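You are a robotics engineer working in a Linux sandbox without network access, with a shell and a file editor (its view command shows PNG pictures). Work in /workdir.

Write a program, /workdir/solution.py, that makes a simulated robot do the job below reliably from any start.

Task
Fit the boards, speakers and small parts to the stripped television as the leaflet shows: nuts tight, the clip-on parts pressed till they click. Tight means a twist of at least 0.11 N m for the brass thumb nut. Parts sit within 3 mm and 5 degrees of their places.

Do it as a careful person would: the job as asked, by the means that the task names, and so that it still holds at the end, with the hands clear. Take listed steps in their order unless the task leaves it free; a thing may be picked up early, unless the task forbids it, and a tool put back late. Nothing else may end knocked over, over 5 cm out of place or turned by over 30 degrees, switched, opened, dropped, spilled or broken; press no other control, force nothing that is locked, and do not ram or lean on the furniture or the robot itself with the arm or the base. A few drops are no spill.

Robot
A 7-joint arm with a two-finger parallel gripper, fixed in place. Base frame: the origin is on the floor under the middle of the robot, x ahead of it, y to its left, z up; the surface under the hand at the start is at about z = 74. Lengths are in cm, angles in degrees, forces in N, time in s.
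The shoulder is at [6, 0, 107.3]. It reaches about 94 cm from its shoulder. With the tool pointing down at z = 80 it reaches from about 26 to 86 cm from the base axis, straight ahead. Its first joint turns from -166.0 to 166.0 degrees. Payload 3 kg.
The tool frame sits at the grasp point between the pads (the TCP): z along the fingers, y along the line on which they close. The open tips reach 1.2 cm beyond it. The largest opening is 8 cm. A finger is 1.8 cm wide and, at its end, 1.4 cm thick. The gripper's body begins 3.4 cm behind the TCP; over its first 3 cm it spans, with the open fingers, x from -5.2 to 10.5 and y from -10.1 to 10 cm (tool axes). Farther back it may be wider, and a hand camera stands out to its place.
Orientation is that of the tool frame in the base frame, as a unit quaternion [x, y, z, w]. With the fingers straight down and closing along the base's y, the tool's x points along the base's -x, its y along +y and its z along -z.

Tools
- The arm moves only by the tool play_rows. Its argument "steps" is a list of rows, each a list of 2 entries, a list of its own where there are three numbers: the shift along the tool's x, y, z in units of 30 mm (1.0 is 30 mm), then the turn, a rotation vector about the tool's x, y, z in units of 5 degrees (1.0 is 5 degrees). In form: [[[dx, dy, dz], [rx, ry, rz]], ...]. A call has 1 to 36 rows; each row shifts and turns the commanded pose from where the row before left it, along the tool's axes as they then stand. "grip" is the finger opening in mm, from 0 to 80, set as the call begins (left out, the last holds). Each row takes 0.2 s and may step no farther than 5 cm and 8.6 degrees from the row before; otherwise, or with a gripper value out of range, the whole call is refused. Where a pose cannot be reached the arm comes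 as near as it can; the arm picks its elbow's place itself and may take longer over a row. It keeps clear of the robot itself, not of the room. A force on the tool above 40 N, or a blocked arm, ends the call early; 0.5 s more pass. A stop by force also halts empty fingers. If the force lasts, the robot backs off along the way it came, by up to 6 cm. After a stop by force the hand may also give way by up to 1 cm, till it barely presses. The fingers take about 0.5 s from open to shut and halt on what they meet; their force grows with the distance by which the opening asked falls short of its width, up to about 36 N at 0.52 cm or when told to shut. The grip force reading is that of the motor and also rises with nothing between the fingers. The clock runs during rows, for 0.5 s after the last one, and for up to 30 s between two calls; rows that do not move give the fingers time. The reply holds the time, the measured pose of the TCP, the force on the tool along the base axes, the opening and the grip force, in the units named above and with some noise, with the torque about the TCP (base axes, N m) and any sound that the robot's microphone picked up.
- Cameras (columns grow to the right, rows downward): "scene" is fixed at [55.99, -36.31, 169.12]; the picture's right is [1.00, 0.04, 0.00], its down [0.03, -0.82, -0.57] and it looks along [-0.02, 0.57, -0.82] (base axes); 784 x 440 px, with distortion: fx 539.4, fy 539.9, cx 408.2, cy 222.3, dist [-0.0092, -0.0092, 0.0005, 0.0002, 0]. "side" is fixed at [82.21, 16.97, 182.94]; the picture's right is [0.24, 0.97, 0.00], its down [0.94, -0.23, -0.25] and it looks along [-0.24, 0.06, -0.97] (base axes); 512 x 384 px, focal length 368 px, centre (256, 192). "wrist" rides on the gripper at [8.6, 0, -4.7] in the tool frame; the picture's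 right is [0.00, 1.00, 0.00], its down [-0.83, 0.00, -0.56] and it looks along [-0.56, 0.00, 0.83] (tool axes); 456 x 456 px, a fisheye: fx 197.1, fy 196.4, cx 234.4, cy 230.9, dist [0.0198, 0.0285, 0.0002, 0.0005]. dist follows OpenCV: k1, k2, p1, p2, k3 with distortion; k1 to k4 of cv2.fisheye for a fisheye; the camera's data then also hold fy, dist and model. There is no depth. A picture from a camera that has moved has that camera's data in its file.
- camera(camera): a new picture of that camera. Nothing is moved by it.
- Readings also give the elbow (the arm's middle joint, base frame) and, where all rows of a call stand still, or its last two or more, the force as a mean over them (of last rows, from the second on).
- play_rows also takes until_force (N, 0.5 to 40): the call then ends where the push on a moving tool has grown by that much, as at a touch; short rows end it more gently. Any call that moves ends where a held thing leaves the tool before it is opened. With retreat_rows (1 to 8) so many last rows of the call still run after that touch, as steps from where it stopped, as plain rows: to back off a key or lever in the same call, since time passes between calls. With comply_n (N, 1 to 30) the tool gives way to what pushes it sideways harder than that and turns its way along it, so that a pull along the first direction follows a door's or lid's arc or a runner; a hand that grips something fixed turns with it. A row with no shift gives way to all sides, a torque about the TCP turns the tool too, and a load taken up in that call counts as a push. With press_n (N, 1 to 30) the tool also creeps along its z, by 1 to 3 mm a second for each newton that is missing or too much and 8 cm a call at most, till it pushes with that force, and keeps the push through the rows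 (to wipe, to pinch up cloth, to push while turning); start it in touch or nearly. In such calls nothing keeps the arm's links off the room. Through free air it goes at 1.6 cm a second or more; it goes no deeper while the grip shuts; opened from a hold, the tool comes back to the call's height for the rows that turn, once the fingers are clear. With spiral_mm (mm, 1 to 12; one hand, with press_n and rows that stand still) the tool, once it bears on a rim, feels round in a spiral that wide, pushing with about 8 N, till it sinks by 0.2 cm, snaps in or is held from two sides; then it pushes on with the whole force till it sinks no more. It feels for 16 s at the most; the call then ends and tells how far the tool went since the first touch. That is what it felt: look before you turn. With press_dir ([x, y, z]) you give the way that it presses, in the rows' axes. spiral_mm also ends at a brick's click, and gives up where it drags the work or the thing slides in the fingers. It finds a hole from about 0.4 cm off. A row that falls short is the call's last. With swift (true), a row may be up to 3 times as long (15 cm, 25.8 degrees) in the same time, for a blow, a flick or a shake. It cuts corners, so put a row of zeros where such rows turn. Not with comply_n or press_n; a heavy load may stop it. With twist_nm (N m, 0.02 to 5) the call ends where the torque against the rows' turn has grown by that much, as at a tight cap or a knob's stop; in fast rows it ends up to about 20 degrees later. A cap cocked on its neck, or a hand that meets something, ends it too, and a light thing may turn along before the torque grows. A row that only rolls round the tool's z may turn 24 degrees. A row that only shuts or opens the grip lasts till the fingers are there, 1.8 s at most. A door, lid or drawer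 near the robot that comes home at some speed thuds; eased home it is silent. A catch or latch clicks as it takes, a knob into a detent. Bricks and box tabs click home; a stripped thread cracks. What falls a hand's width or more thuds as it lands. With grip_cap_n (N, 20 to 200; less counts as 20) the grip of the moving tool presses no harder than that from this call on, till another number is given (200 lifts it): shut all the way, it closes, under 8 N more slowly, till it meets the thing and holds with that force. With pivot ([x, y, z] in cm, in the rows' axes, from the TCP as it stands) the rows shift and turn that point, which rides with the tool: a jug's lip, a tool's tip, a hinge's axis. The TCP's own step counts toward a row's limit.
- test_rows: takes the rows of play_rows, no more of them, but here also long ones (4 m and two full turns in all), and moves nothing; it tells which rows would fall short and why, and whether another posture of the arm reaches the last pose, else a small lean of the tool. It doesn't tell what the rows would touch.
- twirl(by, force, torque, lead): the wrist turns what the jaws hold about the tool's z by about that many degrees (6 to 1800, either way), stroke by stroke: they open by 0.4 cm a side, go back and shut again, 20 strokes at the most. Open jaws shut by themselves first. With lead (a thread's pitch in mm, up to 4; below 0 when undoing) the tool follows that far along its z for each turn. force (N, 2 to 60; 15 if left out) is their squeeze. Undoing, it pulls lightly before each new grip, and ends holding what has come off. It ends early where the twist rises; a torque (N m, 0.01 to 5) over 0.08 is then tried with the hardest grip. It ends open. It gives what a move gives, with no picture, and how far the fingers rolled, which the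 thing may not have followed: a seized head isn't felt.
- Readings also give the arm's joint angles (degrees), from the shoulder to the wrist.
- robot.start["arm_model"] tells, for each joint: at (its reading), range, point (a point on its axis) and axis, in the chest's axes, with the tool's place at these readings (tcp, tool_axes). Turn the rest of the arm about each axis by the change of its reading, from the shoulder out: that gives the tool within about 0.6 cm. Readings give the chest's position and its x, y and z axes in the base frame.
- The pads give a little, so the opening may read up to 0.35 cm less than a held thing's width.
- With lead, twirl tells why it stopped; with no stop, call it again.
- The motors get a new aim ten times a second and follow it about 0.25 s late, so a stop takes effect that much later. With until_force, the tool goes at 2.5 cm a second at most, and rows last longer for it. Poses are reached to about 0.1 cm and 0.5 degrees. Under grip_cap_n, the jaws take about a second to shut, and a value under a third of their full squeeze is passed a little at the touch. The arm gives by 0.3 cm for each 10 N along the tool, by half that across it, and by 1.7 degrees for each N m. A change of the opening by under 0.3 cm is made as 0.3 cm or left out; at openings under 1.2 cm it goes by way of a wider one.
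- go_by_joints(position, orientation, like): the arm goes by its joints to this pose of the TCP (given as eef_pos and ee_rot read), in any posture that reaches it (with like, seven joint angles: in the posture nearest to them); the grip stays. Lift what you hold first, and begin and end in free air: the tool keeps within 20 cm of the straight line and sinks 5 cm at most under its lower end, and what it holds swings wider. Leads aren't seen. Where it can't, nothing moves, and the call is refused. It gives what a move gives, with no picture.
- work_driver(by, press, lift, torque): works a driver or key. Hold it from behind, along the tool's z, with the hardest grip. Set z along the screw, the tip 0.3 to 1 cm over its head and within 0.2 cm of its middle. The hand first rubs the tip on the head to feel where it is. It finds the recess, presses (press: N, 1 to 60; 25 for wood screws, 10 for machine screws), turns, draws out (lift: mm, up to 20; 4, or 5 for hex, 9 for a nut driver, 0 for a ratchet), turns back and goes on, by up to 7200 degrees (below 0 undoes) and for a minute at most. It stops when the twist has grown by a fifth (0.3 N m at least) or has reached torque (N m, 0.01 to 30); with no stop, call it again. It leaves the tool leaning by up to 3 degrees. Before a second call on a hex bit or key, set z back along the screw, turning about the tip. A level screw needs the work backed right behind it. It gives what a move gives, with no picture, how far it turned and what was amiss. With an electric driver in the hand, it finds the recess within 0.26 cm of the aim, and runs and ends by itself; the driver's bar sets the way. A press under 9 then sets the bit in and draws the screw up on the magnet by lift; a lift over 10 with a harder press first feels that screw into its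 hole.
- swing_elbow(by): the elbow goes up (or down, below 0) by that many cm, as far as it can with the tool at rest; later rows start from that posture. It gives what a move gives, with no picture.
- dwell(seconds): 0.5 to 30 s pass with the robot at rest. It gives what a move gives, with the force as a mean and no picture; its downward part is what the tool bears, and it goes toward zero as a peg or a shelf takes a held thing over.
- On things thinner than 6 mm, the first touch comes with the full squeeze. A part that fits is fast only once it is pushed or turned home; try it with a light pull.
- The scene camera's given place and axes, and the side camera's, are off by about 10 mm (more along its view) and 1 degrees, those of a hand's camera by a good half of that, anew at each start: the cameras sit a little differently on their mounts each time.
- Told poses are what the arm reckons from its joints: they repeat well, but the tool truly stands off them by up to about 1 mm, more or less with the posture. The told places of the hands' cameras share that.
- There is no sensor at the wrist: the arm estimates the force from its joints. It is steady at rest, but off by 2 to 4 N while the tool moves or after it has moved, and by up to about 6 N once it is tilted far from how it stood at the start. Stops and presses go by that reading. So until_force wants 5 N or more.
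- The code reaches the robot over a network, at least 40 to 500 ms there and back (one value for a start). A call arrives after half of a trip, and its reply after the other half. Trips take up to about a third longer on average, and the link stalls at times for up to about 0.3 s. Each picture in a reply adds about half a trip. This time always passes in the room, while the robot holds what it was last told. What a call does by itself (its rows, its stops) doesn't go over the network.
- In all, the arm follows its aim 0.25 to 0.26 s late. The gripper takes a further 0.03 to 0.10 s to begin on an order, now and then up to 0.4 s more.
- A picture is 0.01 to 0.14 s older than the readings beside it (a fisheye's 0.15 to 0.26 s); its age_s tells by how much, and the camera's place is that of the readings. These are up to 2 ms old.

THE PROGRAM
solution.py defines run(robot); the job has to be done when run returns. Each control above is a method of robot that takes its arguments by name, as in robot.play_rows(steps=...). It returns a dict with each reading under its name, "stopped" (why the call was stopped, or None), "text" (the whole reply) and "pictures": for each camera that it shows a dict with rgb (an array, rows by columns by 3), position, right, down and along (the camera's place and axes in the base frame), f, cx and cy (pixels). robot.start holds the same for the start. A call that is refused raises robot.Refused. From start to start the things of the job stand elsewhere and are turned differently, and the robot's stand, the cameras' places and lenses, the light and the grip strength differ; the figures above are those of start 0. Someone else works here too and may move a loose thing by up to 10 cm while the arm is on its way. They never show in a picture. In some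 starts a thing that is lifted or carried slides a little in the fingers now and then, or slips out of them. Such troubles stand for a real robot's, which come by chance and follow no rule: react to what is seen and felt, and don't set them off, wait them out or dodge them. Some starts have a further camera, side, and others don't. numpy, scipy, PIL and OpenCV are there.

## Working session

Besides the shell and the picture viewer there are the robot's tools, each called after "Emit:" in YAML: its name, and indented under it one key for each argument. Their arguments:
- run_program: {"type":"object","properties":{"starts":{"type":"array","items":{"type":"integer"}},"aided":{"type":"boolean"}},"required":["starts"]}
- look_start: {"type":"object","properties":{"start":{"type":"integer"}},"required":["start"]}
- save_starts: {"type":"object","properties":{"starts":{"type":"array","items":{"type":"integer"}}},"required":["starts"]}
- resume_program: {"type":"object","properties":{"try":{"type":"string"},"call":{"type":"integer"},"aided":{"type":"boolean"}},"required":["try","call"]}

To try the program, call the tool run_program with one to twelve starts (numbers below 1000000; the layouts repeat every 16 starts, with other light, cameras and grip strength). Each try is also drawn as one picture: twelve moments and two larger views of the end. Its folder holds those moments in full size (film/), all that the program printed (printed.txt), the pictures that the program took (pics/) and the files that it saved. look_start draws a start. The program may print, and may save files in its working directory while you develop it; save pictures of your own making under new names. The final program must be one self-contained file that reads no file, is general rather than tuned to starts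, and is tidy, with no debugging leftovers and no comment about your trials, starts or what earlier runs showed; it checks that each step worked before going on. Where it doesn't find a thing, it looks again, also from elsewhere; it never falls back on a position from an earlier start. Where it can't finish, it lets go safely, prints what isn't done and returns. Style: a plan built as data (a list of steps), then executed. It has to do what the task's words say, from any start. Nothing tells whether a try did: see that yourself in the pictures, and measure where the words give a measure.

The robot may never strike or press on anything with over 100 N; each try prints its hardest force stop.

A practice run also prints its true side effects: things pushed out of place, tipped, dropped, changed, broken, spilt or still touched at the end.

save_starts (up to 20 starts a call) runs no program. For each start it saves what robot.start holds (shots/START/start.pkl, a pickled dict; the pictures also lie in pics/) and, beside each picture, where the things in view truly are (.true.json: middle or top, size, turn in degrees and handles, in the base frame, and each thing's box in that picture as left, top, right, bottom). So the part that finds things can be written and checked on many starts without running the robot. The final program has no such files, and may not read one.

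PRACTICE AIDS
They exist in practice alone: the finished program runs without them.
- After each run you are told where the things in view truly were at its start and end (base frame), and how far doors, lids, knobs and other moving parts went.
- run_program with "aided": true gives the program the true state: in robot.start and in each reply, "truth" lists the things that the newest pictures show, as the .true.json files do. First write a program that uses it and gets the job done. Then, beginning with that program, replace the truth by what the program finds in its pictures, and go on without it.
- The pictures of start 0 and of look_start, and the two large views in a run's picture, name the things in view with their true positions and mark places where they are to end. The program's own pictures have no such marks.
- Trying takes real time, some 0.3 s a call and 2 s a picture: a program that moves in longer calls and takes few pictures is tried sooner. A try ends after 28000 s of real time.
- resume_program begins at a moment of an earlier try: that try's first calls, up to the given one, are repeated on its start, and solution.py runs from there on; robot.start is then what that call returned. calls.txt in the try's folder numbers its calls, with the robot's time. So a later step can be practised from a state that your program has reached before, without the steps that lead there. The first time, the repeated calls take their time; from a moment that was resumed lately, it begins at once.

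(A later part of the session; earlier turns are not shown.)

```bash
cd /workdir/dev; cat m2_solid.py m2b_models.py m2c_parts.py m3_find.py
```

```text
# ---------------------------------------------------------------- solid models

def box(stuff, xs, ys, zs):
    return stuff, np.array([xs, ys, zs], float).T, -1


def block(stuff, x, y, length, width, zs):
    return box(stuff, (x - length / 2, x + length / 2), (y - width / 2, y + width / 2), zs)


def post(stuff, x, y, diameter, zs):
    return stuff, block(stuff, x, y, diameter, diameter, zs)[1], 2


def boss(stuff, x, z, diameter, ys):
    return stuff, np.array([(x - diameter / 2, x + diameter / 2), ys, (z - diameter / 2, z + diameter / 2)]).T, 1


class Solid:
    """A union of boxes and cylinders, each of one stuff."""

    def __init__(self, pieces):
        self.pieces = pieces
        self.stuff = np.array([STUFFS.index(p[0]) for p in pieces])
        ends = np.array([p[1] for p in pieces])
        self.mid, self.half = ends.mean(1), abs(ends[:, 1] - ends[:, 0]) / 2
        self.axis = np.array([p[2] for p in pieces])
        self.round = (self.axis[:, None] >= 0) & (self.axis[:, None] != np.arange(3))
        self.low, self.high = (self.mid - self.half).min(0), (self.mid + self.half).max(0)
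        self.centre, self.radius = (self.low + self.high) / 2, np.linalg.norm(self.high - self.low) / 2
        self.bulk = np.prod(self.high - self.low)

    def cast(self, eye, rays):
        """Depth, stuff and surface normal where each ray first meets the solid."""
        depth, stuff, normal = np.full(len(rays), np.inf), np.full(len(rays), -1), np.zeros(rays.shape)
        rays = np.where(abs(rays) < 1e-9, 1e-9, rays)
        offsets = self.mid - eye
        near = (offsets ** 2).sum(1)[:, None] - (offsets @ rays.T) ** 2 <= (self.half ** 2).sum(1)[:, None]
        for k in np.flatnonzero(near.any(1)):
            some = np.flatnonzero(near[k])
            start, way, curved = -offsets[k] / self.half[k], rays[some] / self.half[k], self.round[k]
            middle, spread = -start / way, 1 / abs(way)
            if curved.any():
                a, b = (way[:, curved] ** 2).sum(1), way[:, curved] @ start[curved]
                root = b * b - a * ((start[curved] ** 2).sum() - 1)
                middle[:, curved] = (-b / a)[:, None]
                spread[:, curved] = (np.sign(root) * np.sqrt(abs(root)) / a)[:, None]
            enter = (middle - spread).max(1)
            hit = (enter < (middle + spread).min(1)) & (enter > 0) & (enter < depth[some])
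            face = (middle - spread).argmax(1)[hit]
            spot = start + way[hit] * enter[hit, None]
            facing = np.where(curved[face][:, None], curved, np.eye(3)[face])
            depth[some[hit]], stuff[some[hit]], normal[some[hit]] = enter[hit], self.stuff[k], unit(spot * facing)
        return depth, stuff, normal

    def distance(self, points):
        """Signed distance of each point from the solid."""
        q = abs(points[:, None] - self.mid)
        radial = np.sqrt((q * q * self.round).sum(-1, keepdims=True))
        q = np.where(self.round, radial, q) - self.half
        outside = np.sqrt((np.maximum(q, 0) ** 2 / (1 + self.round)).sum(-1))
        return (outside + np.minimum(q.max(-1), 0)).min(1)

    def top(self, points):
        """Height of the solid's upper side over each point's x and y; -inf beside it."""
        over = (abs(points[..., None, :2] - self.mid[:, :2]) <= self.half[:, :2]).all(-1)
        return np.where(over, self.mid[:, 2] + self.half[:, 2], -np.inf).max(-1)

    def edges(self, eye, spacing):
        """Points along the edges and outlines that face the eye, their directions and pieces."""
        found = []
        for k, (mid, half, axis) in enumerate(zip(self.mid, self.half, self.axis)):
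            seen = (eye - mid) / half
            lines = []
            if axis < 0:
                for a in range(3):
                    b, c = (a + 1) % 3, (a + 2) % 3
                    for sb, sc in itertools.product((-1, 1), repeat=2):
                        if max(sb * seen[b], sc * seen[c]) > 1:
                            lines.append((a, sb * np.eye(3)[b] + sc * np.eye(3)[c]))
            else:
                b, c = np.eye(3)[(axis + 1) % 3], np.eye(3)[(axis + 2) % 3]
                t = np.linspace(0, 2 * np.pi, max(10, int(6.3 * (half @ b) / spacing)), endpoint=False)[:, None]
                ring = np.cos(t) * b + np.sin(t) * c
                for side in (-1, 1):
                    shown = (ring @ seen > 1) | (side * seen[axis] > 1)
                    found.append((k, ring[shown] + side * np.eye(3)[axis], (np.cos(t) * c - np.sin(t) * b)[shown]))
                far = math.hypot(seen @ b, seen @ c)
                for side in (-1, 1) if far > 1 else ():
                    at = math.atan2(seen @ c, seen @ b) + side * math.acos(1 / far)
                    lines.append((axis, math.cos(at) * b + math.sin(at) * c))
            for a, base in lines:
                count = int(2 * half[a] / spacing + 0.3)
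                steps = (np.arange(count)[:, None] * 2 + 1) / max(count, 1) - 1
                found.append((k, base + steps * np.eye(3)[a], np.tile(np.eye(3)[a], (count, 1))))
        piece = np.concatenate([np.full(len(f[1]), f[0]) for f in found])
        points = self.mid[piece] + self.half[piece] * np.concatenate([f[1] for f in found])
        return points, np.concatenate([f[2] for f in found]), piece


def cast_scene(scene, eye, rays):
    """Depth, stuff, normal and index of the thing met, for a list of (solid, pose)."""
    depth, normal = np.full(len(rays), np.inf), np.zeros(rays.shape)
    stuff, thing = np.full((2, len(rays)), -1)
    for index, (solid, T) in enumerate(scene):
        offset = apply(T, solid.centre) - eye
        some = np.flatnonzero(offset @ offset - (rays @ offset) ** 2 <= solid.radius ** 2)
        if len(some):
            d, s, n = solid.cast(apply(inverse(T), eye), rays[some] @ T[:3, :3])
            first = d < depth[some]
            some = some[first]
            depth[some], stuff[some], normal[some], thing[some] = d[first], s[first], n[first] @ T[:3, :3].T, index
    return depth, stuff, normal, thing


class Bundle:
    """A fixed grid of rays from one eye that remembers where they met each posed solid."""

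    def __init__(self, eye, rays):
        self.eye, self.shape, self.rays, self.known = eye, rays.shape[:2], rays.reshape(-1, 3), {}

    def cast(self, scene):
        """Depth, stuff and whether the surface faces aside, for each ray."""
        count = len(self.rays)
        depth, stuff, flank = np.full(count, np.inf), np.full(count, UNKNOWN), np.ones(count, bool)
        if len(self.known) > 3 * len(scene):
            self.known.clear()
        for solid, T in scene:
            key = solid.mid.tobytes(), T.tobytes()
                away, made_of, normal, _ = cast_scene([(solid, T)], self.eye, self.rays)
                met = np.flatnonzero(made_of >= 0)
                self.known[key] = met, away[met], made_of[met], normal[met, 2] < 0.5
            met, away, made_of, aside = self.known[key]
            first = away < depth[met]
            depth[met[first]], stuff[met[first]], flank[met[first]] = away[first], made_of[first], aside[first]
        return [a.reshape(self.shape) for a in (depth, stuff, flank)]


def hand_in_view(opening):
    """What the hand hides from its camera, a little oversize, in the tool's frame."""
    pieces = [box("unknown", (-3, 3), (-10.5, 10.5), (-10, -3.3))]
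    for side in (-1, 1):
        y = side * opening / 2
        pieces += [box("unknown", (-0.98, 0.98), (y - side * 0.03, y + side * 1.1), (-1.1, 0.95)),
                   box("unknown", (-1.15, 1.15), (y + side * 0.1, y + side * 2.7), (-3.4, -0.6))]
    return Solid(pieces)


# ---------------------------------------------------------------- fitting models to edges

def in_picture(view, pixels):
    return (np.linalg.norm(pixels - view.c, axis=-1) < 226) & (abs(pixels - 227.5) < 222).all(-1)


class Marks:
    """Where the edges of a posed solid are found in one view, within `reach` pixels of the model's."""

    def __init__(self, view, solid, T, others, reach, spacing=2.5):
        self.view = view
        eye = apply(inverse(T), view.eye)
        distance = max(solid.distance(eye[None])[0], 4) + 1
        points, ways, piece = solid.edges(eye, spacing * distance / view.f[0])
        world = apply(T, points)
        pixels = view.project(world)
        along = view.project(world + 0.01 * ways @ T[:3, :3].T) - pixels
        span = np.linalg.norm(world - view.eye, axis=1)
        keep = in_picture(view, pixels) & (np.linalg.norm(along, axis=1) > 0.003 * view.f[0] / span)
        points, piece, pixels, along, span = (a[keep] for a in (points, piece, pixels, unit(along), span))
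        across = along[:, ::-1] * (1, -1)
        scene = [(solid, T), (hand_in_view(view.opening), view.tool)] + others
        offsets = np.array([-2.6, -0.8, -0.03, 0.03, 0.8, 2.6])[:, None, None]
        met = cast_scene(scene, view.eye, view.rays(pixels + across * offsets).reshape(-1, 3))
        depth, stuff, normal, thing = (a.reshape(6, len(pixels), *a.shape[1:]) for a in met)
        stuff = np.where(stuff < 0, UNKNOWN, stuff)
        keep = (abs(depth[2:4] - span) < 0.012 * span).any(0) & (depth[2:4].min(0) > 0.988 * span) & (thing != 1).all(0)
        crease = ((normal[1] * normal[4]).sum(1) < 0.5) & (stuff == stuff[0]).all(0) & (thing == 0).all(0)
        keep &= (stuff[1] != stuff[4]) | (thing[1] != thing[4]) | crease
        self.points, self.piece, pixels, along, self.across = (a[keep] for a in (points, piece, pixels, along, across))
        self.search(pixels, along, stuff[1, keep], stuff[4, keep], reach)

    def search(self, pixels, along, before, after, reach):
        steps = np.arange(-reach - 1, reach + 1.01, 0.5)
        spots = pixels[:, None] + self.across[:, None] * steps[:, None]
        image = self.view.rgb.astype(np.float32)
        colour = sum(sample(image, spots + along[:, None] * s) for s in (-1, 0, 1)) / 3
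        slope = (colour[:, 2:] - colour[:, :-2]) / (colour.mean((1, 2), keepdims=True) * 0.6 + 30)
        expected = np.log(COLOURS[after] / COLOURS[before])
        known = (np.linalg.norm(expected, axis=1) > 0.5) & PLAIN[before] & PLAIN[after]
        signed = (slope * unit(COLOURS[after] - COLOURS[before])[:, None]).sum(-1)
        strength = np.where(known[:, None], np.maximum(signed, 0), np.linalg.norm(slope, axis=-1))
        left, middle, right = strength[:, :-2], strength[:, 1:-1], strength[:, 2:]
        offsets = steps[2:-2]
        merit = (middle >= left) * (middle > right) * np.sqrt(middle) * np.exp(-0.6 * (offsets / reach) ** 2)
        best = np.arange(len(pixels)), merit.argmax(1)
        peak = np.where(merit[best] > 0, middle[best], 0)
        fine = (left[best] - right[best]) / np.minimum(left[best] + right[best] - 2 * middle[best], -1e-6) / 4
        self.pixels, self.offset = pixels, offsets[best[1]] + np.clip(fine, -0.25, 0.25)
        self.target = (pixels * self.across).sum(1) + self.offset
        self.weight = np.clip((peak - 0.04) / 0.2, 0, 1) * np.where(known, 1, 0.6)

    def errors(self, T):
        return (self.view.project(apply(T, self.points)) * self.across).sum(1) - self.target


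def adjust(errors, weights, x, spread, tolerance):
    """Robust least squares for x, held toward zero by `spread`."""
    e = errors(x)
    J = np.stack([(errors(x + d) - e) / d.sum() for d in np.diag(spread * 1e-3)], 1) * spread
    start = x = x / spread
    for _ in range(8):
        now = e + J @ (x - start)
        w = 4 * weights / (1 + (now / tolerance) ** 2) ** 2
        H = J.T @ (J * w[:, None]) + np.eye(len(x))
        x = x - np.linalg.solve(H, J.T @ (w * now) + x)
    return x * spread


class Fit:
    """A pose fitted to edges: how many edge points were sought, and how many were found in their places.

    `share` counts each edge by its strength, `trace` counts faint ones in full.
    """

    def __init__(self, T, weights, errors):
        hits = np.exp(-(errors / 0.8) ** 2)
        self.T, self.found, self.sought = T, weights @ hits, len(weights) + 10
        self.share, self.trace = self.found / self.sought, np.minimum(4 * weights, 1) @ hits / self.sought


def fit(views, solid, T, others, spread, reaches=(4, 2, 2), about=None):
    """Refine a pose by the edges in some views.

    `spread` says how far it may shift along and turn about (degrees) the axes of `about`, by default its middle.
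    """
    spread = np.concatenate([spread[:3], np.radians(spread[3:])])
    about, x = T @ pose(solid.centre) if about is None else about, np.zeros(6)

    def posed(x):
        return about @ twist(x) @ inverse(about) @ T

    def errors(x):
        return np.concatenate([m.errors(posed(x)) for m in marks])

    for reach in reaches:
        marks = [Marks(view, solid, posed(x), others, reach) for view in views]
        weights = np.concatenate([m.weight for m in marks])
        x = adjust(errors, weights, x, spread, reach / 3.3)
    return Fit(posed(x), weights, errors(x))
# ---------------------------------------------------------------- the chassis and the bench

BOTH = (-1, 1)


def corners(x, y, dx, dy):
    return [(x + a * dx, y + b * dy) for b in (1, -1) for a in BOTH]


def pocket(stuff, x, y, length, width, height, walled=0.67, wall=0.25):
    """Four low walls with open corners round a place for a part of the given size."""
    length, width = length + 0.08, width + 0.08
    return ([block(stuff, x, y + s * (width + wall) / 2, length * walled, wall, (0, height)) for s in BOTH]
            + [block(stuff, x + s * (length + wall) / 2, y, wall, width * walled, (0, height)) for s in BOTH])


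STUDS = corners(10, 1.4, 6, 4)
CHASSIS = Solid(
    [block("steel", 0, -0.03, 41.2, 24.66, (-0.3, 0)), block("black", 0, -0.03, 41.4, 24.7, (-1.6, -0.3)),
     block("orange", 17.22, 10.33, 3.35, 1.73, (-0.1, 0.02)), block("label", 10.5, -6.4, 6.2, 2.7, (-0.1, 0.02)),
     box("green", (-12.63, 12.63), (9.74, 10.9), (-0.1, 0.03)), box("charcoal", (-13.3, 13.3), (10.9, 13.5), (-0.1, 0.05))]
    + pocket("black", 0, -10.6, 4.2, 1.6, 0.65) + pocket("black", -17, -5.5, 2.8, 1.8, 0.65)
    + pocket("metal", -7, -5.8, 2.2, 1.2, 0.4) + pocket("metal", -0.5, -4, 2.2, 1.2, 0.4)
    + pocket("metal", -2, 5.2, 7, 4.8, 0.5, walled=0.52)
    + [block("metal", -2 + s * 2.2, 5.2, 0.8, 2.4, (0, 0.4)) for s in BOTH]
    + [post("metal", -2 + s * 2.2, 5.2, 0.26, (0.4, 0.9)) for s in BOTH]
    + [post("metal", x, y, 0.36, (0, 1.9)) for x, y in STUDS]
    + [post("metal", 12 * a + 3.85 * b, -10.4, 0.36, (0, 1.65)) for a in BOTH for b in BOTH]
    + [post("white", x, y, d, zs) for x, y in corners(-12.8, 2.2, 4.8, 3.6)
       for d, zs in ((0.9, (0, 0.92)), (0.3, (0.92, 1.65)))]
    + [block("black", 18.6, 1.4 + s * 5.68, 0.97, 0.28, (0, 1.73)) for s in BOTH]
    + [block("black", x, y, 0.23, 0.92, (0, 1.73)) for x, y in corners(18.6, 1.4, 0.37, 5.36)])
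TABLE_TOP, MAT_TOP = -2.43, -1.63
BENCH = Solid(
    [box("table", (-85, 67), (-24.15, 50), (-5, TABLE_TOP)), box("wood", (-85, 67), (-24.6, -24.15), (-5, TABLE_TOP)),
     block("grey", 0, -21.2, 40, 1.2, (-2.5, TABLE_TOP + 0.01))]
    + [block(stuff, *outline, zs) for outline in ((0, -3.6, 90, 34), (58.4, 19, 17.2, 34.6))
       for stuff, zs in (("mat", (MAT_TOP - 0.05, MAT_TOP)), ("wood", (TABLE_TOP, MAT_TOP - 0.05)))]
    + [block("wood", x, 6.6, 0.8, 7.8, (MAT_TOP, MAT_TOP + 1)) for x in (-37.6, -32.4, 31.9, 37.1)]
    + [block("wood", x, -3.4, 0.6, 3, (MAT_TOP, MAT_TOP + 1)) for x in (-40.9, -39.1)]
    + [block("wood", x, -12.05, 0.5, 7, (MAT_TOP, MAT_TOP + 0.9)) for x in (41.05, 42.1)]
    + [box("unknown", (x - 1.5, x + 1.5), (y, 34), (MAT_TOP, -0.9)) for x, y in ((52.5, 8), (58.3, 6.7), (63.8, 4))])
TRAY = 50.5, 2.5   # beyond this corner lie the leads, which stay where they are
ON_RAILS = [(x, y, MAT_TOP + 1) for x in (-35, 34.5) for y in (4.6, 6.6)]   # where a large board can lie
def spot_chassis(views):
    """Rough pose of the chassis, as a grey rectangle with green mat on three sides, and a score."""
    step, reach = 1.0, 120
    grid = plane_grid(pose(Z * 76.8), -reach, reach, -reach, reach, step)
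    green, grey, seen = np.zeros((3, *grid.shape[:2]), np.float32)
    for view in views:
        pixels = view.project(grid)
        usable = (np.linalg.norm(pixels - view.c, axis=-1) < 215) & (pixels[..., 1] < 295)
        r, g, b = np.moveaxis(np.log(sample(view.rgb, pixels) + 6.0), -1, 0)
        green += usable * (g - np.maximum(r, b) > 0.07)
        grey += usable * (g - np.maximum(r, b) < 0.05) * (abs(b - r) < 0.22)
        seen += usable
    contrast = (green - grey) / np.maximum(seen, 1)
    best = (-1, None)
    for yaw in range(0, 360, 3):
        u, v, _ = np.moveaxis(plane_grid(pose(axes=turn(Z, -yaw)), -32, 33, -32, 33, step), -1, 0)
        inside = (abs(u) < 20.6) & (abs(v) < 12.2) & ~((abs(u) < 14) & (abs(v) < 6))
        around = (abs(u) < 26) & (v > -18) & (v < 11) & ((abs(u) > 21.2) | (v < -12.8))
        kernel = around / around.sum() - inside / inside.sum()
        score = cv2.filter2D(contrast, -1, kernel.astype(np.float32), borderType=cv2.BORDER_CONSTANT)
        at = np.unravel_index(score.argmax(), score.shape)
        if score[at] > best[0]:
            best = (float(score[at]), pose(grid[at], turn(Z, yaw)))
    return best


def calibrate(views, frame):
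    """The camera's true mount and the fit of the chassis, from views of the bare chassis; its height is known."""
    spread = np.array([0.6] * 3 + [0.012] * 3 + [0.004, 1.5, 1.5] + [2, 2, 1e-3, 1e-5, 1e-5, 0.05])
    x = np.zeros(len(spread))

    def posed(x):
        for view in views:
            view.correct(x[:9])
        return frame @ twist(x[9:])

    def errors(x):
        T = posed(x)
        return np.concatenate([m.errors(T) for m in marks])

    for reach in (20, 12, 8, 4, 2, 2):
        T = posed(x)
        marks = [Marks(view, CHASSIS, T, [], reach, spacing=3) for view in views]
        weights = np.concatenate([m.weight for m in marks])
        x = adjust(errors, weights, x, spread, reach / 3.3)
    return x[:9], Fit(posed(x), weights, errors(x))
```

```bash
cd /workdir/dev; cat m3b_search.py m3c_parts.py m4_world.py
```

```text
# ---------------------------------------------------------------- finding parts by their colours

def sphere_points(count):
    z = 1 - (2 * np.arange(count) + 1) / count
    around = np.arange(count) * math.pi * (3 - math.sqrt(5))
    return np.stack([np.sqrt(1 - z * z) * np.cos(around), np.sqrt(1 - z * z) * np.sin(around), z], 1)


SIDES = sphere_points(260).astype(np.float32)
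RIM = len(STUFFS)   # marks a point just outside a part's outline


class Aspects:
    """A solid as it shows from every side: sample points within its outline and, each fourth, just outside."""

    def __init__(self, solid, count=600, size=64):
        chance = np.random.default_rng(0)
        rim = min(0.2 + 0.04 * solid.radius, 0.4)
        steps = np.linspace(-1, 1, size) * (solid.radius + rim)
        cell, tables = steps[1] - steps[0], []
        for side in SIDES:
            right = unit(np.cross(side, (0.3, 0.5, 0.8)))
            grid = steps[:, None, None] * right + steps[None, :, None] * np.cross(side, right)
            grid = grid.reshape(-1, 3) + chance.uniform(-cell / 2, cell / 2, (size * size, 3))
            eye = side * (14 + solid.radius)
            rays = unit(grid - eye)
            depth, stuff, normal = solid.cast(eye + solid.centre, rays)
            away, nearest = distance_transform_edt((stuff < 0).reshape(size, size), return_indices=True)
            depth, away = depth.reshape(size, size)[tuple(nearest)].ravel(), away.ravel() * cell
            inside, outside = np.flatnonzero(stuff >= 0), np.flatnonzero((stuff < 0) & (away < rim + cell / 2))
            picks = np.resize(chance.permutation(inside), count)
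            picks[3::4] = np.resize(chance.permutation(outside), count // 4)
            areas = np.where(stuff[picks] < 0, 4 * 0.6, 4 / 3) * len(inside) * cell * cell
            tables.append((eye + rays[picks] * depth[picks, None], normal[picks], areas, stuff[picks]))
        self.points, self.normals, self.areas, stuff = (np.array(column, np.float32) for column in zip(*tables))
        self.stuff = np.where(stuff < 0, RIM, stuff).astype(int)
        self.main = np.bincount(self.stuff[self.stuff < RIM]).argmax()


def draw(view, scene):
    """Depth, stuff and whether the surface faces aside, for each pixel of a view of the hand and a scene."""
    pixels = np.stack(np.meshgrid(*[np.arange(0.5, len(view.rgb), 2)] * 2), -1)
    view.bundle = view.bundle or Bundle(view.eye, view.rays(pixels))
    depth, stuff, flank = view.bundle.cast([(hand_in_view(view.opening), view.tool)] + scene)
    depth = np.where(in_picture(view, pixels), depth, 0).astype(np.float32)
    return [a.repeat(2, 0).repeat(2, 1) for a in (depth, stuff, flank)]


class Evidence:
    """How much better each stuff of a kind explains each pixel of a view than the known scene does."""

    def __init__(self, view, scene, kind):
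        self.view, self.aspects = view, kind.aspects
        self.depth, stuff, flank = depth, _, _ = draw(view, scene)
        colours = log_colour(cv2.GaussianBlur(view.rgb, (0, 0), 0.6))
        plain = (stuff <= STUFFS.index("table")) & ~flank & (self.depth > 0)
        cast = np.median(colours[plain] - log_colour(COLOURS)[stuff[plain]], axis=0) if plain.sum() > 500 else 0
        shade = shades(colours - cast)
        known = np.maximum(looks_like(shade, stuff, flank), np.where(stuff >= STUFFS.index("paper"), 4.5, 1))
        window = 4.2 * kind.solid.radius * view.f[0] / np.quantile(depth[np.isfinite(depth) & (depth > 8)], 0.15)
        if window < 200:
            around = shades(log_colour(cv2.medianBlur(view.rgb, int(window) | 1)) - cast)
            known = np.maximum(known, likeness(shade, around, 0.2, 0.05))
        self.gain = np.zeros((RIM + 1, 2, *stuff.shape), np.float32)
        for own, aside in itertools.product(set(kind.solid.stuff) - {UNKNOWN}, (0, 1)):
            self.gain[own, aside] = np.clip((looks_like(shade, own, aside) - known) / 5, -0.7, 1)
        self.gain[RIM] = -np.maximum(self.gain[self.aspects.main].max(0), 0)

    def weigh(self, axes, centres, count):
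        """For each pose: the pixels that it explains, and the pixels that it covers."""
        view, aspects = self.view, self.aspects
        axes, towards, camera = (a.astype(np.float32) for a in (axes, view.eye - centres, view.T[:3, :3]))
        side = ((towards[:, None] @ axes)[:, 0] @ SIDES.T).argmax(1)
        q = aspects.points[side, :count] @ (axes.transpose(0, 2, 1) @ camera) - (towards @ camera)[:, None]
        x, y = (np.clip(a + 0.5, 0, len(self.depth) - 1).astype(int) for a in view.pixel(q))
        stuff, flank = aspects.stuff[side, :count], (aspects.normals[side, :count] @ axes[:, 2, :, None])[..., 0] < 0.5
        weight = aspects.areas[side, :count] * (np.sqrt((q * q).sum(-1)) < self.depth[y, x] + 0.8)
        weight = weight * np.where(np.append(MIRRORS, False)[stuff] & flank, 0.2, 1)
        scale = view.f[0] ** 2 / (towards * towards).sum(1) / count
        return (weight * self.gain[stuff, flank * 1, y, x]).sum(1) * scale, (weight * (stuff < RIM)).sum(1) * scale


def climb(evidence, axes, centres, radius, play, keep, rounds=7):
    """Improve a crowd of poses by trial and error; gives the best, with what each explains and covers."""
    chance = np.random.default_rng(1)
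    first_axes, first_centres = axes, centres

    def weigh(axes, centres, origin, count):
        explained, covered = np.sum([e.weigh(axes, centres, count) for e in evidence], 0)
        tilt = 1 - (axes[:, 2] * first_axes[origin, 2]).sum(1)
        lift = (centres[:, 2] - first_centres[origin, 2]) ** 2
        return explained - covered * (0.6 * tilt + 0.04 * lift), covered

    origin = np.arange(len(axes))
    for stage in range(rounds):
        count, share = min(60 + 80 * stage, 600), 0.62 ** stage
        merit, covered = weigh(axes, centres, origin, count)
        best = np.argsort(-merit)[:max(keep, int(len(merit) * 0.55))] if stage else np.arange(len(merit))
        axes, centres, origin, merit, covered = (a[best] for a in (axes, centres, origin, merit, covered))
        for _ in range(8 + stage):
            free = chance.random((len(axes), 6)) < 0.5
            move = chance.normal(size=free.shape) * free * share
            shift = move[:, :3] * (play, play, min(play, 0.35))
            spin = Rotation.from_rotvec(move[:, 3:] * (0.2, 0.2, 0.22) * min(1, 4 / radius) ** 0.5).as_matrix()
            tried, covers = weigh(spin @ axes, centres + shift, origin, count)
            better = tried > merit
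            axes = np.where(better[:, None, None], spin @ axes, axes)
            centres = centres + shift * better[:, None]
            merit, covered = np.where(better, tried, merit), np.where(better, covers, covered)
    best = np.argsort(-merit)
    return axes[best], centres[best], merit[best], covered[best]
# ---------------------------------------------------------------- the parts

UPRIGHT, FLIPPED, ON_END = np.eye(3), turn(X, 180), turn(Y, 90)
ON_FRONT, ON_BACK = turn(X, 90), turn(X, -90)


class Pinch:
    """A box within a part whose two faces across one axis the pads can take; a higher cost makes it a later choice."""

    def __init__(self, axis, xs, ys, zs, cost=0):
        ends = np.array([xs, ys, zs], float)
        self.axis, self.mid, self.cost = np.array(axis), ends.mean(1), cost
        size = ends[:, 1] - ends[:, 0]
        self.width = size @ self.axis
        first, second = np.diag(size)[self.axis == 0]
        ticks = np.linspace(-0.47, 0.47, 16)
        self.face = (ticks[:, None, None] * first + ticks[None, :, None] * second).reshape(-1, 3)
        self.area = size.prod() / self.width


def pinches(axes, xs, ys, zs, cost=0):
    return [Pinch(axis, xs, ys, zs, cost + 0.1 * k) for k, axis in enumerate(axes)]


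class Kind:
    """A sort of part, in a frame under its middle that stands as the chassis's does once it is fitted.

    `rests` are the ways it can lie; it looks the same after each 1/`folds` of a turn (0: any turn).
    """

    def __init__(self, name, pieces, rests, folds, pinches=()):
        self.name, self.solid, self.rests, self.folds, self.pinches = name, Solid(pieces), rests, folds, pinches

    def aspects(self):
        return Aspects(self.solid)

    def skin(self):
        """Points all over its surface."""
        inner = self.aspects.stuff[:, :3] < RIM
        return self.aspects.points[:, :3][inner] + self.solid.centre

    def twins(self, T):
        """The poses in which it looks the same as in T."""
        if not self.folds:
            level = np.cross(T[:3, 2], Z) if abs(T[2, 2]) < 0.9 else np.cross(T[:3, 2], X)
            T = pose(T[:3, 3], np.array([np.cross(unit(level), T[:3, 2]), unit(level), T[:3, 2]]).T)
        count = self.folds or (24 if abs(T[2, 2]) > 0.9 else 1)
        poses = [T @ pose(axes=turn(Z, 360 * k / count)) for k in range(count)]
        if FLIPPED is not self.rests[-1] and not self.folds:
            poses += [P @ pose(2 * self.solid.centre, FLIPPED) for P in poses]
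            poses = [P for P in poses if P[2, 2] > -0.5]
        return poses

    def apart(self, A, B):
        """Distance between the middles and angle (degrees) of two poses, as far as they differ for this kind."""
        distance = np.linalg.norm(apply(A, self.solid.centre) - apply(B, self.solid.centre))
        return distance, min(gap(T, B)[1] if self.folds else angle(T[:3, 2], B[:3, 2]) for T in self.twins(A))


def dot(stuff, x, y, diameter, z):
    return post(stuff, x, y, diameter, (z - 0.02, z + 0.004))


def holes(places, z, diameter=0.37):
    return [dot("hole", x, y, diameter, z) for x, y in places]


SPACER = Kind(
    "nylon spacer", [post("white", 0, 0, 1.2, (0, 1.2)), post("hole", 0, 0, 0.42, (-0.004, 1.204))],
    [UPRIGHT, ON_END], 0,
    pinches([Y], (-0.2, 0.2), (-0.6, 0.6), (0, 1.2)) + pinches([Z], (-0.45, 0.45), (-0.45, 0.45), (0, 1.2)))
NUT = Kind(
    "thumb nut",
    [post("brass", 0, 0, 1.62, (0.4, 1.4)), post("brass", 0, 0, 1.1, (0, 0.4)), post("hole", 0, 0, 0.42, (-0.004, 1.404))],
    [UPRIGHT, ON_END, FLIPPED], 0,
    pinches([Y], (-0.2, 0.2), (-0.81, 0.81), (0.75, 1.4)) + pinches([Y], (-0.2, 0.2), (-0.81, 0.81), (0.4, 1.4), 0.3)
    + pinches([Z], (-0.45, 0.45), (-0.45, 0.45), (0, 1.4)))
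MAIN_BOARD = Kind(
    "main board",
    [block("green", 0, 0, 14, 10, (0, 0.16)), block("charcoal", -0.8, 0.8, 1.9, 1.9, (0.16, 0.27)),
     block("metal", 3.8, 0, 2.2, 2.6, (0.16, 1.1)), post("unknown", 3.8, 0, 0.88, (1.1, 1.86)),
     block("charcoal", 0, -3, 4.56, 1.26, (0.16, 1.1))]
    + [post("unknown", x, -3, 0.8, (1.1, 1.86)) for x in (-1.5, 0, 1.5)]
    + [block("metal", 6.4, 2 * s, 1.2, 1.5, (0.16, 0.68)) for s in BOTH]
    + [post("unknown", x, y, 0.65, (0.16, 0.71)) for x, y in ((-3.65, 2.8), (1.7, 3), (-5, 0.4), (-5, -0.8))]
    + [post("white", -0.8 + 1.7 * s, 0.8, 0.26, (0.16, 0.87)) for s in BOTH] + holes(corners(0, 0, 6, 4), 0.16),
    [UPRIGHT], 1,
    pinches([Y], (-2.28, 2.28), (-3.63, -2.37), (0.16, 1.1)) + pinches([X], (2.7, 4.9), (-1.3, 1.3), (0.16, 1.1), 0.2)
    + pinches([Y], (2.7, 4.9), (-1.3, 1.3), (0.16, 1.1), 0.7) + pinches([X], (-2.28, 2.28), (-3.63, -2.37), (0.16, 1.1), 1))
SUPPLY_BOARD = Kind(
    "supply board",
    [block("tan", 0, 0, 11.2, 8.8, (0, 0.16)), block("charcoal", 0, 0, 3.16, 1.38, (0.16, 2.5)),
     block("yellow", 0, 0, 2.04, 2.66, (0.63, 2.35)), post("charcoal", -3.3, 0.8, 1.7, (0.16, 2.38)),
     dot("metal", -3.3, 0.8, 1.35, 2.38), block("yellow", -2.8, -2.2, 1.74, 0.76, (0.16, 1.4)),
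     block("unknown", 0, 3.4, 4.2, 0.7, (0.16, 1.5))]
    + [post("unknown", x, y, 0.72, (0.16, 1.36)) for x, y in ((3.4, 1.4), (3.4, -0.2), (2.2, -2.8))]
    + holes(corners(0, 0, 4.8, 3.6), 0.16),
    [UPRIGHT], 1,
    pinches([Y], (-1.02, 1.02), (-1.33, 1.33), (0.63, 2.35)) + pinches([Y], (-3.5, -3.1), (-0.05, 1.65), (0.3, 2.38), 1.5)
    + pinches([X], (-4.15, 1.58), (0.3, 1), (0.3, 2.38), 1.5))
TIMING_BOARD = Kind(
    "timing board",
    [block("blue", 0, 0, 5.6, 3.4, (0, 0.16)), block("white", 0, 0.6, 3, 0.9, (0.16, 1.06)),
     block("grey", 0, 0.6, 2.58, 0.24, (1.04, 1.064)), block("charcoal", 0, -0.8, 1, 0.8, (0.16, 0.23))]
    + holes([(-2.2, 0), (2.2, 0)], 0.16, 0.32),
    [UPRIGHT], 1, pinches([Y, X], (-1.5, 1.5), (0.15, 1.05), (0.16, 1.06)))
SHIELD = Kind(
    "tin shield",
    [block("metal", 0, 0, 7, 4.8, (0, 1.98))]
    + holes(itertools.product(np.linspace(-2.4, 2.4, 7), np.linspace(-1.2, 1.2, 4)), 1.98, 0.25),
    [UPRIGHT], 2, pinches([Y, X], (-3.5, 3.5), (-2.4, 2.4), (0, 1.98)))
HEAT_SINK = Kind(
    "heat sink", [block("black", 0, 0, 4.2, 2.6, (0, 0.2)), block("black", 0, 0, 2.4, 2.6, (0.2, 1.6))],
    [UPRIGHT, ON_FRONT, FLIPPED], 2,
    pinches([Y, X], (-1.2, 1.2), (-1.3, 1.3), (0.2, 1.6)) + pinches([X], (-2.1, 2.1), (-1.3, 1.3), (0, 0.2), 0.5))
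SPEAKER = Kind(
    "speaker",
    [box("charcoal", (-4.68, 4.68), (-1.2, -1), (0, 2.38)), box("charcoal", (-2.98, 2.98), (-1, 0.98), (0, 2.38)),
     boss("metal", 0, 1.2, 2, (0.98, 1.38))]
    + [piece for x in (-3.85, 3.85) for piece in (post("charcoal", x, 0, 1.68, (0, 1.5)), post("grey", x, 0, 1.1, (1.5, 1.59)))]
    + holes([(-3.85, 0), (3.85, 0)], 1.59, 0.4),
    [UPRIGHT, ON_FRONT, ON_BACK, FLIPPED], 1,
    pinches([Y], (-0.8, 0.8), (-1.2, 1.38), (0.4, 2)) + pinches([Z, X], (-2.98, 2.98), (-1, 0.98), (0, 2.38), 0.2))
INLET = Kind(
    "mains inlet", [block("white", 0, 0, 2.76, 1.74, (0.02, 2.18))] + holes([(-0.43, 0), (0.43, 0)], 2.18, 0.95),
    [UPRIGHT, ON_FRONT, ON_END, FLIPPED], 2, pinches([Y, X, Z], (-1.38, 1.38), (-0.87, 0.87), (0, 2.18)))
SADDLE = Kind(
    "cable saddle",
    [block("yellow", 0, 0, 2.18, 1.16, (0, 0.7)), block("yellow", 0, 0, 2.18, 0.8, (1.7, 1.9))]
    + [block("yellow", 0.99 * s, 0, 0.2, 0.8, (0.7, 1.7)) for s in BOTH],
    [UPRIGHT, ON_FRONT, ON_END, FLIPPED], 2,
    pinches([X, Z], (-1.09, 1.09), (-0.4, 0.4), (0, 1.9)) + pinches([Y], (-1.09, 1.09), (-0.58, 0.58), (0, 0.7), 0.5))
KEY_BLOCK = Kind(
    "key block",
    [block("red", 0, 0, 4.14, 1.52, (0, 1.8))] + [post("white", 0.7 * k, 0, 0.45, (1.8, 1.93)) for k in range(-2, 3)],
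    [UPRIGHT, ON_FRONT, ON_END, FLIPPED], 2, pinches([Y, X], (-2.07, 2.07), (-0.76, 0.76), (0, 1.8)))
SOCKET_PLATE = Kind(
    "socket plate", [block("charcoal", 0, 0, 0.4, 11, (0, 3.4))],
    [UPRIGHT], 2, pinches([X], (-0.2, 0.2), (-5.5, 5.5), (0, 3.4)))
LEAFLET = Kind("leaflet", [block("paper", 0, 0, 41.8, 30.6, (-0.2, 0))], [turn(X, 60.3)], 1)
# ---------------------------------------------------------------- what is where

class Part:
    """One part: its kind, its pose as last seen, whether it has been fitted, and the tool's poses that failed on it."""

    def __init__(self, kind, T=None):
        self.kind, self.T, self.fitted, self.failures = kind, T, False, []

    @property
    def centre(self):
        return apply(self.T, self.kind.solid.centre)


class Sighting:
    """A pose that would explain some pictures: how many pixels it explains, and what share of its own."""

    def __init__(self, kind, axes, centre, merit, covered):
        self.T = pose(centre - axes @ kind.solid.centre, axes)
        self.centre, self.merit, self.share = centre, merit, merit / max(covered, 30)


class Relief:
    """The heights of a scene, as seen from above."""

    STEP, CORNER = 0.25, np.array([-72, -32])

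    def __init__(self, frame):
        self.local = inverse(frame)
        self.grid = plane_grid(frame, self.CORNER[0], 72, self.CORNER[1], 42, self.STEP)
        eye = frame[:3, 3] + 1e4 * Z
        self.bundle = Bundle(eye, unit(self.grid - eye))
        self.heights = self.padded = None

    def show(self, scene):
        depth = self.bundle.cast(scene)[0]
        heights = self.bundle.eye[2] + depth * self.bundle.rays[:, 2].reshape(depth.shape)
        self.heights = np.maximum(heights, 0).astype(np.float32)
        self.padded = cv2.dilate(self.heights, disc(0.75 / self.STEP))
        return self

    def cells(self, points):
        cells = np.rint((apply(self.local, points)[..., :2] - self.CORNER) / self.STEP).astype(int)
        cells = np.clip(cells, 0, np.array(self.padded.shape[::-1]) - 1)
        return cells[..., 1], cells[..., 0]

    def clearance(self, points, at_least=0):
        """How far the lowest of some points is over what lies under or close beside it, or over a given height."""
        return (points[..., 2] - np.maximum(self.padded[self.cells(points)], at_least)).min(-1)


def disc(radius):
    return cv2.getStructuringElement(cv2.MORPH_ELLIPSE, (2 * round(radius) + 1,) * 2)


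class World:
    """The bench as far as it is known. `frame` is the pose in which the chassis was first found."""

    def __init__(self, frame):
        self.frame = frame
        self.fixed = [(BENCH, frame), (CHASSIS, frame)]
        self.parts = []
        self.map = Relief(frame)

    @property
    def chassis(self):
        return self.fixed[1][1]

    def follow_chassis(self, views, guess=None):
        """The chassis lies loose: fit it to some views, and take the fitted parts along. Whether it was found."""
        guess = self.chassis if guess is None else guess
        others = [thing for thing in self.scene() if thing[0] is not CHASSIS]
        about = pose(views[0].tool[:3, 3] * (1, 1, 0) + self.frame[2, 3] * Z)
        seen = fit(views, CHASSIS, guess, others, np.array([0.1, 0.1, 0.03, 0.01, 0.01, 0.2]), about=about)
        if seen.share < 0.4:
            wide = fit(views, CHASSIS, guess, others, np.array([1, 1, 0.03, 0.01, 0.01, 3]), (20, 12, 6, 3, 2), about)
            seen = max(seen, wide, key=lambda f: f.share)
        log("tv", f"{seen.share:.2f}", (apply(seen.T @ inverse(self.chassis), about[:3, 3]) - about[:3, 3]).round(2), six(inverse(self.frame) @ seen.T)[[0, 1, 5]])  #dev
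        if seen.share > 0.2:
            level = pose(seen.T[:3, 3] * (1, 1, 0) + self.frame[2, 3] * Z, turn(Z, heading(seen.T[:3, 0])))
            for part in self.parts:
                if part.fitted:
                    part.T = level @ inverse(self.chassis) @ part.T
            self.fixed[1] = CHASSIS, level
        return seen.share > 0.2

    def relief(self, *without):
        return self.map.show(self.scene(*without))

    def find_leaflet(self, views):
        """Add the leaflet, which leans somewhere behind the chassis, to the fixed things."""
        evidence = [Evidence(view, self.fixed, LEAFLET) for view in views]
        trials = np.array(list(itertools.product(np.arange(-12, 12.1, 1.5), np.arange(21, 32.0), range(-18, 19, 3))))
        axes = np.array([self.frame[:3, :3] @ turn(Z, yaw) @ LEAFLET.rests[0] for yaw in trials[:, 2]])
        centres = apply(self.frame, trials * (1, 1, 0) + 11.4 * Z)
        best = sum(e.weigh(axes, centres, 300)[0] for e in evidence).argmax()
        self.fixed.append((LEAFLET.solid, pose(centres[best], axes[best])))

    def scene(self, *without):
        return self.fixed + [(p.kind.solid, p.T) for p in self.parts if p.T is not None and p not in without]

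    def floor(self, points):
        """Height of whatever would bear a part at each point."""
        bearers = self.fixed[:2] + [(p.kind.solid, p.T) for p in self.parts if p.fitted and p.kind.solid.radius > 4]
        heights = [solid.top(apply(inverse(T), points)) + T[2, 3] for solid, T in bearers]
        return np.maximum(np.max(heights, 0), self.frame[2, 3] + TABLE_TOP)

    def vacant(self, kind, spot):
        """Whether a kind could have its middle at a spot: not in or under a much bulkier part, nor among the leads."""
        x, y, _ = apply(inverse(self.frame), spot)
        column = spot + np.arange(0, 3, 0.3)[:, None] * Z
        larger = [p for p in self.parts if p.T is not None and p.kind.solid.bulk > 2 * kind.solid.bulk]
        covered = any(p.kind.solid.distance(apply(inverse(p.T), column)).min() < 0.1 for p in larger)
        return not covered and (x < TRAY[0] or y < TRAY[1])

    def lay(self, kind, spot, rests):
        """Every way in which a kind could lie at a spot, as axes and centres."""
        yaws = np.arange(0, 360, 20)
        axes = np.array([self.frame[:3, :3] @ turn(Z, yaw) @ rest for rest in rests
                         for yaw in (yaws if kind.folds or abs(rest[2, 2]) < 0.5 else [0] * 4)])
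        points = spot + (kind.skin[::3] - kind.solid.centre) @ axes.transpose(0, 2, 1)
        rise = np.quantile(self.floor(points) - points[..., 2], 0.98, axis=1)
        return axes, spot + rise[:, None] * Z

    def likely_spots(self, kind, evidence, count, near=None, reach=0):
        """Places on the bench where the views show a patch of the kind's main colour and about its size."""
        step, solid = 0.4, kind.solid
        grid = plane_grid(self.frame, -55, 60, -25, 22, step)
        grid[..., 2] = self.floor(grid) + min(solid.high[2] * 0.8, 1.5)
        total, weight = np.zeros((2, *grid.shape[:2]), np.float32)
        for e in evidence:
            pixels, away = e.view.project(grid), np.linalg.norm(grid - e.view.eye, axis=-1)
            seen = (away < sample(e.depth, pixels) + 0.8) * (25 / away) ** 5
            total += seen * sample(np.maximum(e.gain[kind.aspects.main].max(0), 0), pixels)
            weight += seen
        colour = total / (weight + 0.02)
        inner, outer = (cv2.GaussianBlur(colour, (0, 0), size * solid.radius / step) for size in (0.35, 1.0))
        score, spots = inner - outer, []
        for leaflet, T in self.fixed[2:]:
            local = apply(inverse(T), grid)
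            score[(abs(local[..., 0]) < leaflet.high[0] + 1.5) & (local[..., 2] < 1)] = 0
        if near is not None:
            score[np.linalg.norm((grid - near)[..., :2], axis=-1) > reach] = 0
        while len(spots) < count and score.max() > 0.02:
            spots.append(grid[np.unravel_index(score.argmax(), score.shape)])
            score[np.linalg.norm((grid - spots[-1])[..., :2], axis=-1) < 0.5 + 0.7 * solid.radius] = 0
        return spots

    def sighting(self, kind, evidence, spot, rests):
        """The pose near a spot that best explains the colours of the views."""
        solid = kind.solid
        useful = [e for e in evidence if np.linalg.norm(e.view.project(spot) - e.view.c) < 226]
        useful = sorted(useful, key=lambda e: np.linalg.norm(e.view.eye - spot))[:4] or evidence
        found = climb(useful, *self.lay(kind, spot, rests), solid.radius, 0.3 * solid.radius, 10)
        return Sighting(kind, *(column[0] for column in found))

    def search(self, kind, views, count, without=(), near=None, reach=0):
        """The best sightings of a kind, at different places."""
        scene = self.scene(*without)
        evidence = [Evidence(view, scene, kind) for view in views]
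        spots = self.likely_spots(kind, evidence, count, near, reach)
        found = []
        for seen in sorted((self.sighting(kind, evidence, spot, kind.rests) for spot in spots), key=lambda s: -s.share):
            apart = all(np.linalg.norm(seen.centre - other.centre) > 0.8 * kind.solid.radius for other in found)
            if apart and self.vacant(kind, seen.centre):
                found.append(seen)
        return found

    def identify(self, part, views):
        """The pose that best fits some views of a part, its score, and by how much that beats any other pose."""
        kind, solid, scene = part.kind, part.kind.solid, self.scene(part)
        evidence = [Evidence(view, scene, kind) for view in views]
        spread = np.array([0.15 + 0.06 * solid.radius] * 3 + [8] * 3)
        fits = []
        for rest in kind.rests:
            T = fit(views, solid, self.sighting(kind, evidence, part.centre, [rest]).T, scene, spread, (8, 4)).T
            middle, up = pose(apply(T, solid.centre)), T[:3, np.argmax(abs(T[2, :3]))]
            for yaw in (0, 180, 90, 270) if abs(T[2, 2]) < 0.7 else (0, 180)[:1 + (kind.folds == 1)]:
                fits.append(fit(views, solid, middle @ pose(axes=turn(up, yaw)) @ inverse(middle) @ T, scene, spread))
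        poses = np.array([f.T for f in fits])
        centres = poses[:, :3, :3] @ solid.centre + poses[:, :3, 3]
        explained, covered = np.sum([e.weigh(poses[:, :3, :3], centres, 600) for e in evidence], 0)
        found, sought = np.array([(f.found, f.sought) for f in fits]).T
        lead = explained.argmax()
        scores = explained / max(covered[lead], 30) + (found - 0.15 * sought) / sought[lead] + 0.15
        best = scores.argmax()
        rivals = [score for score, T in zip(scores, poses) if kind.apart(T, poses[best])[1] > 25]
        return fits[best], scores[best], scores[best] - max(rivals, default=0)
```

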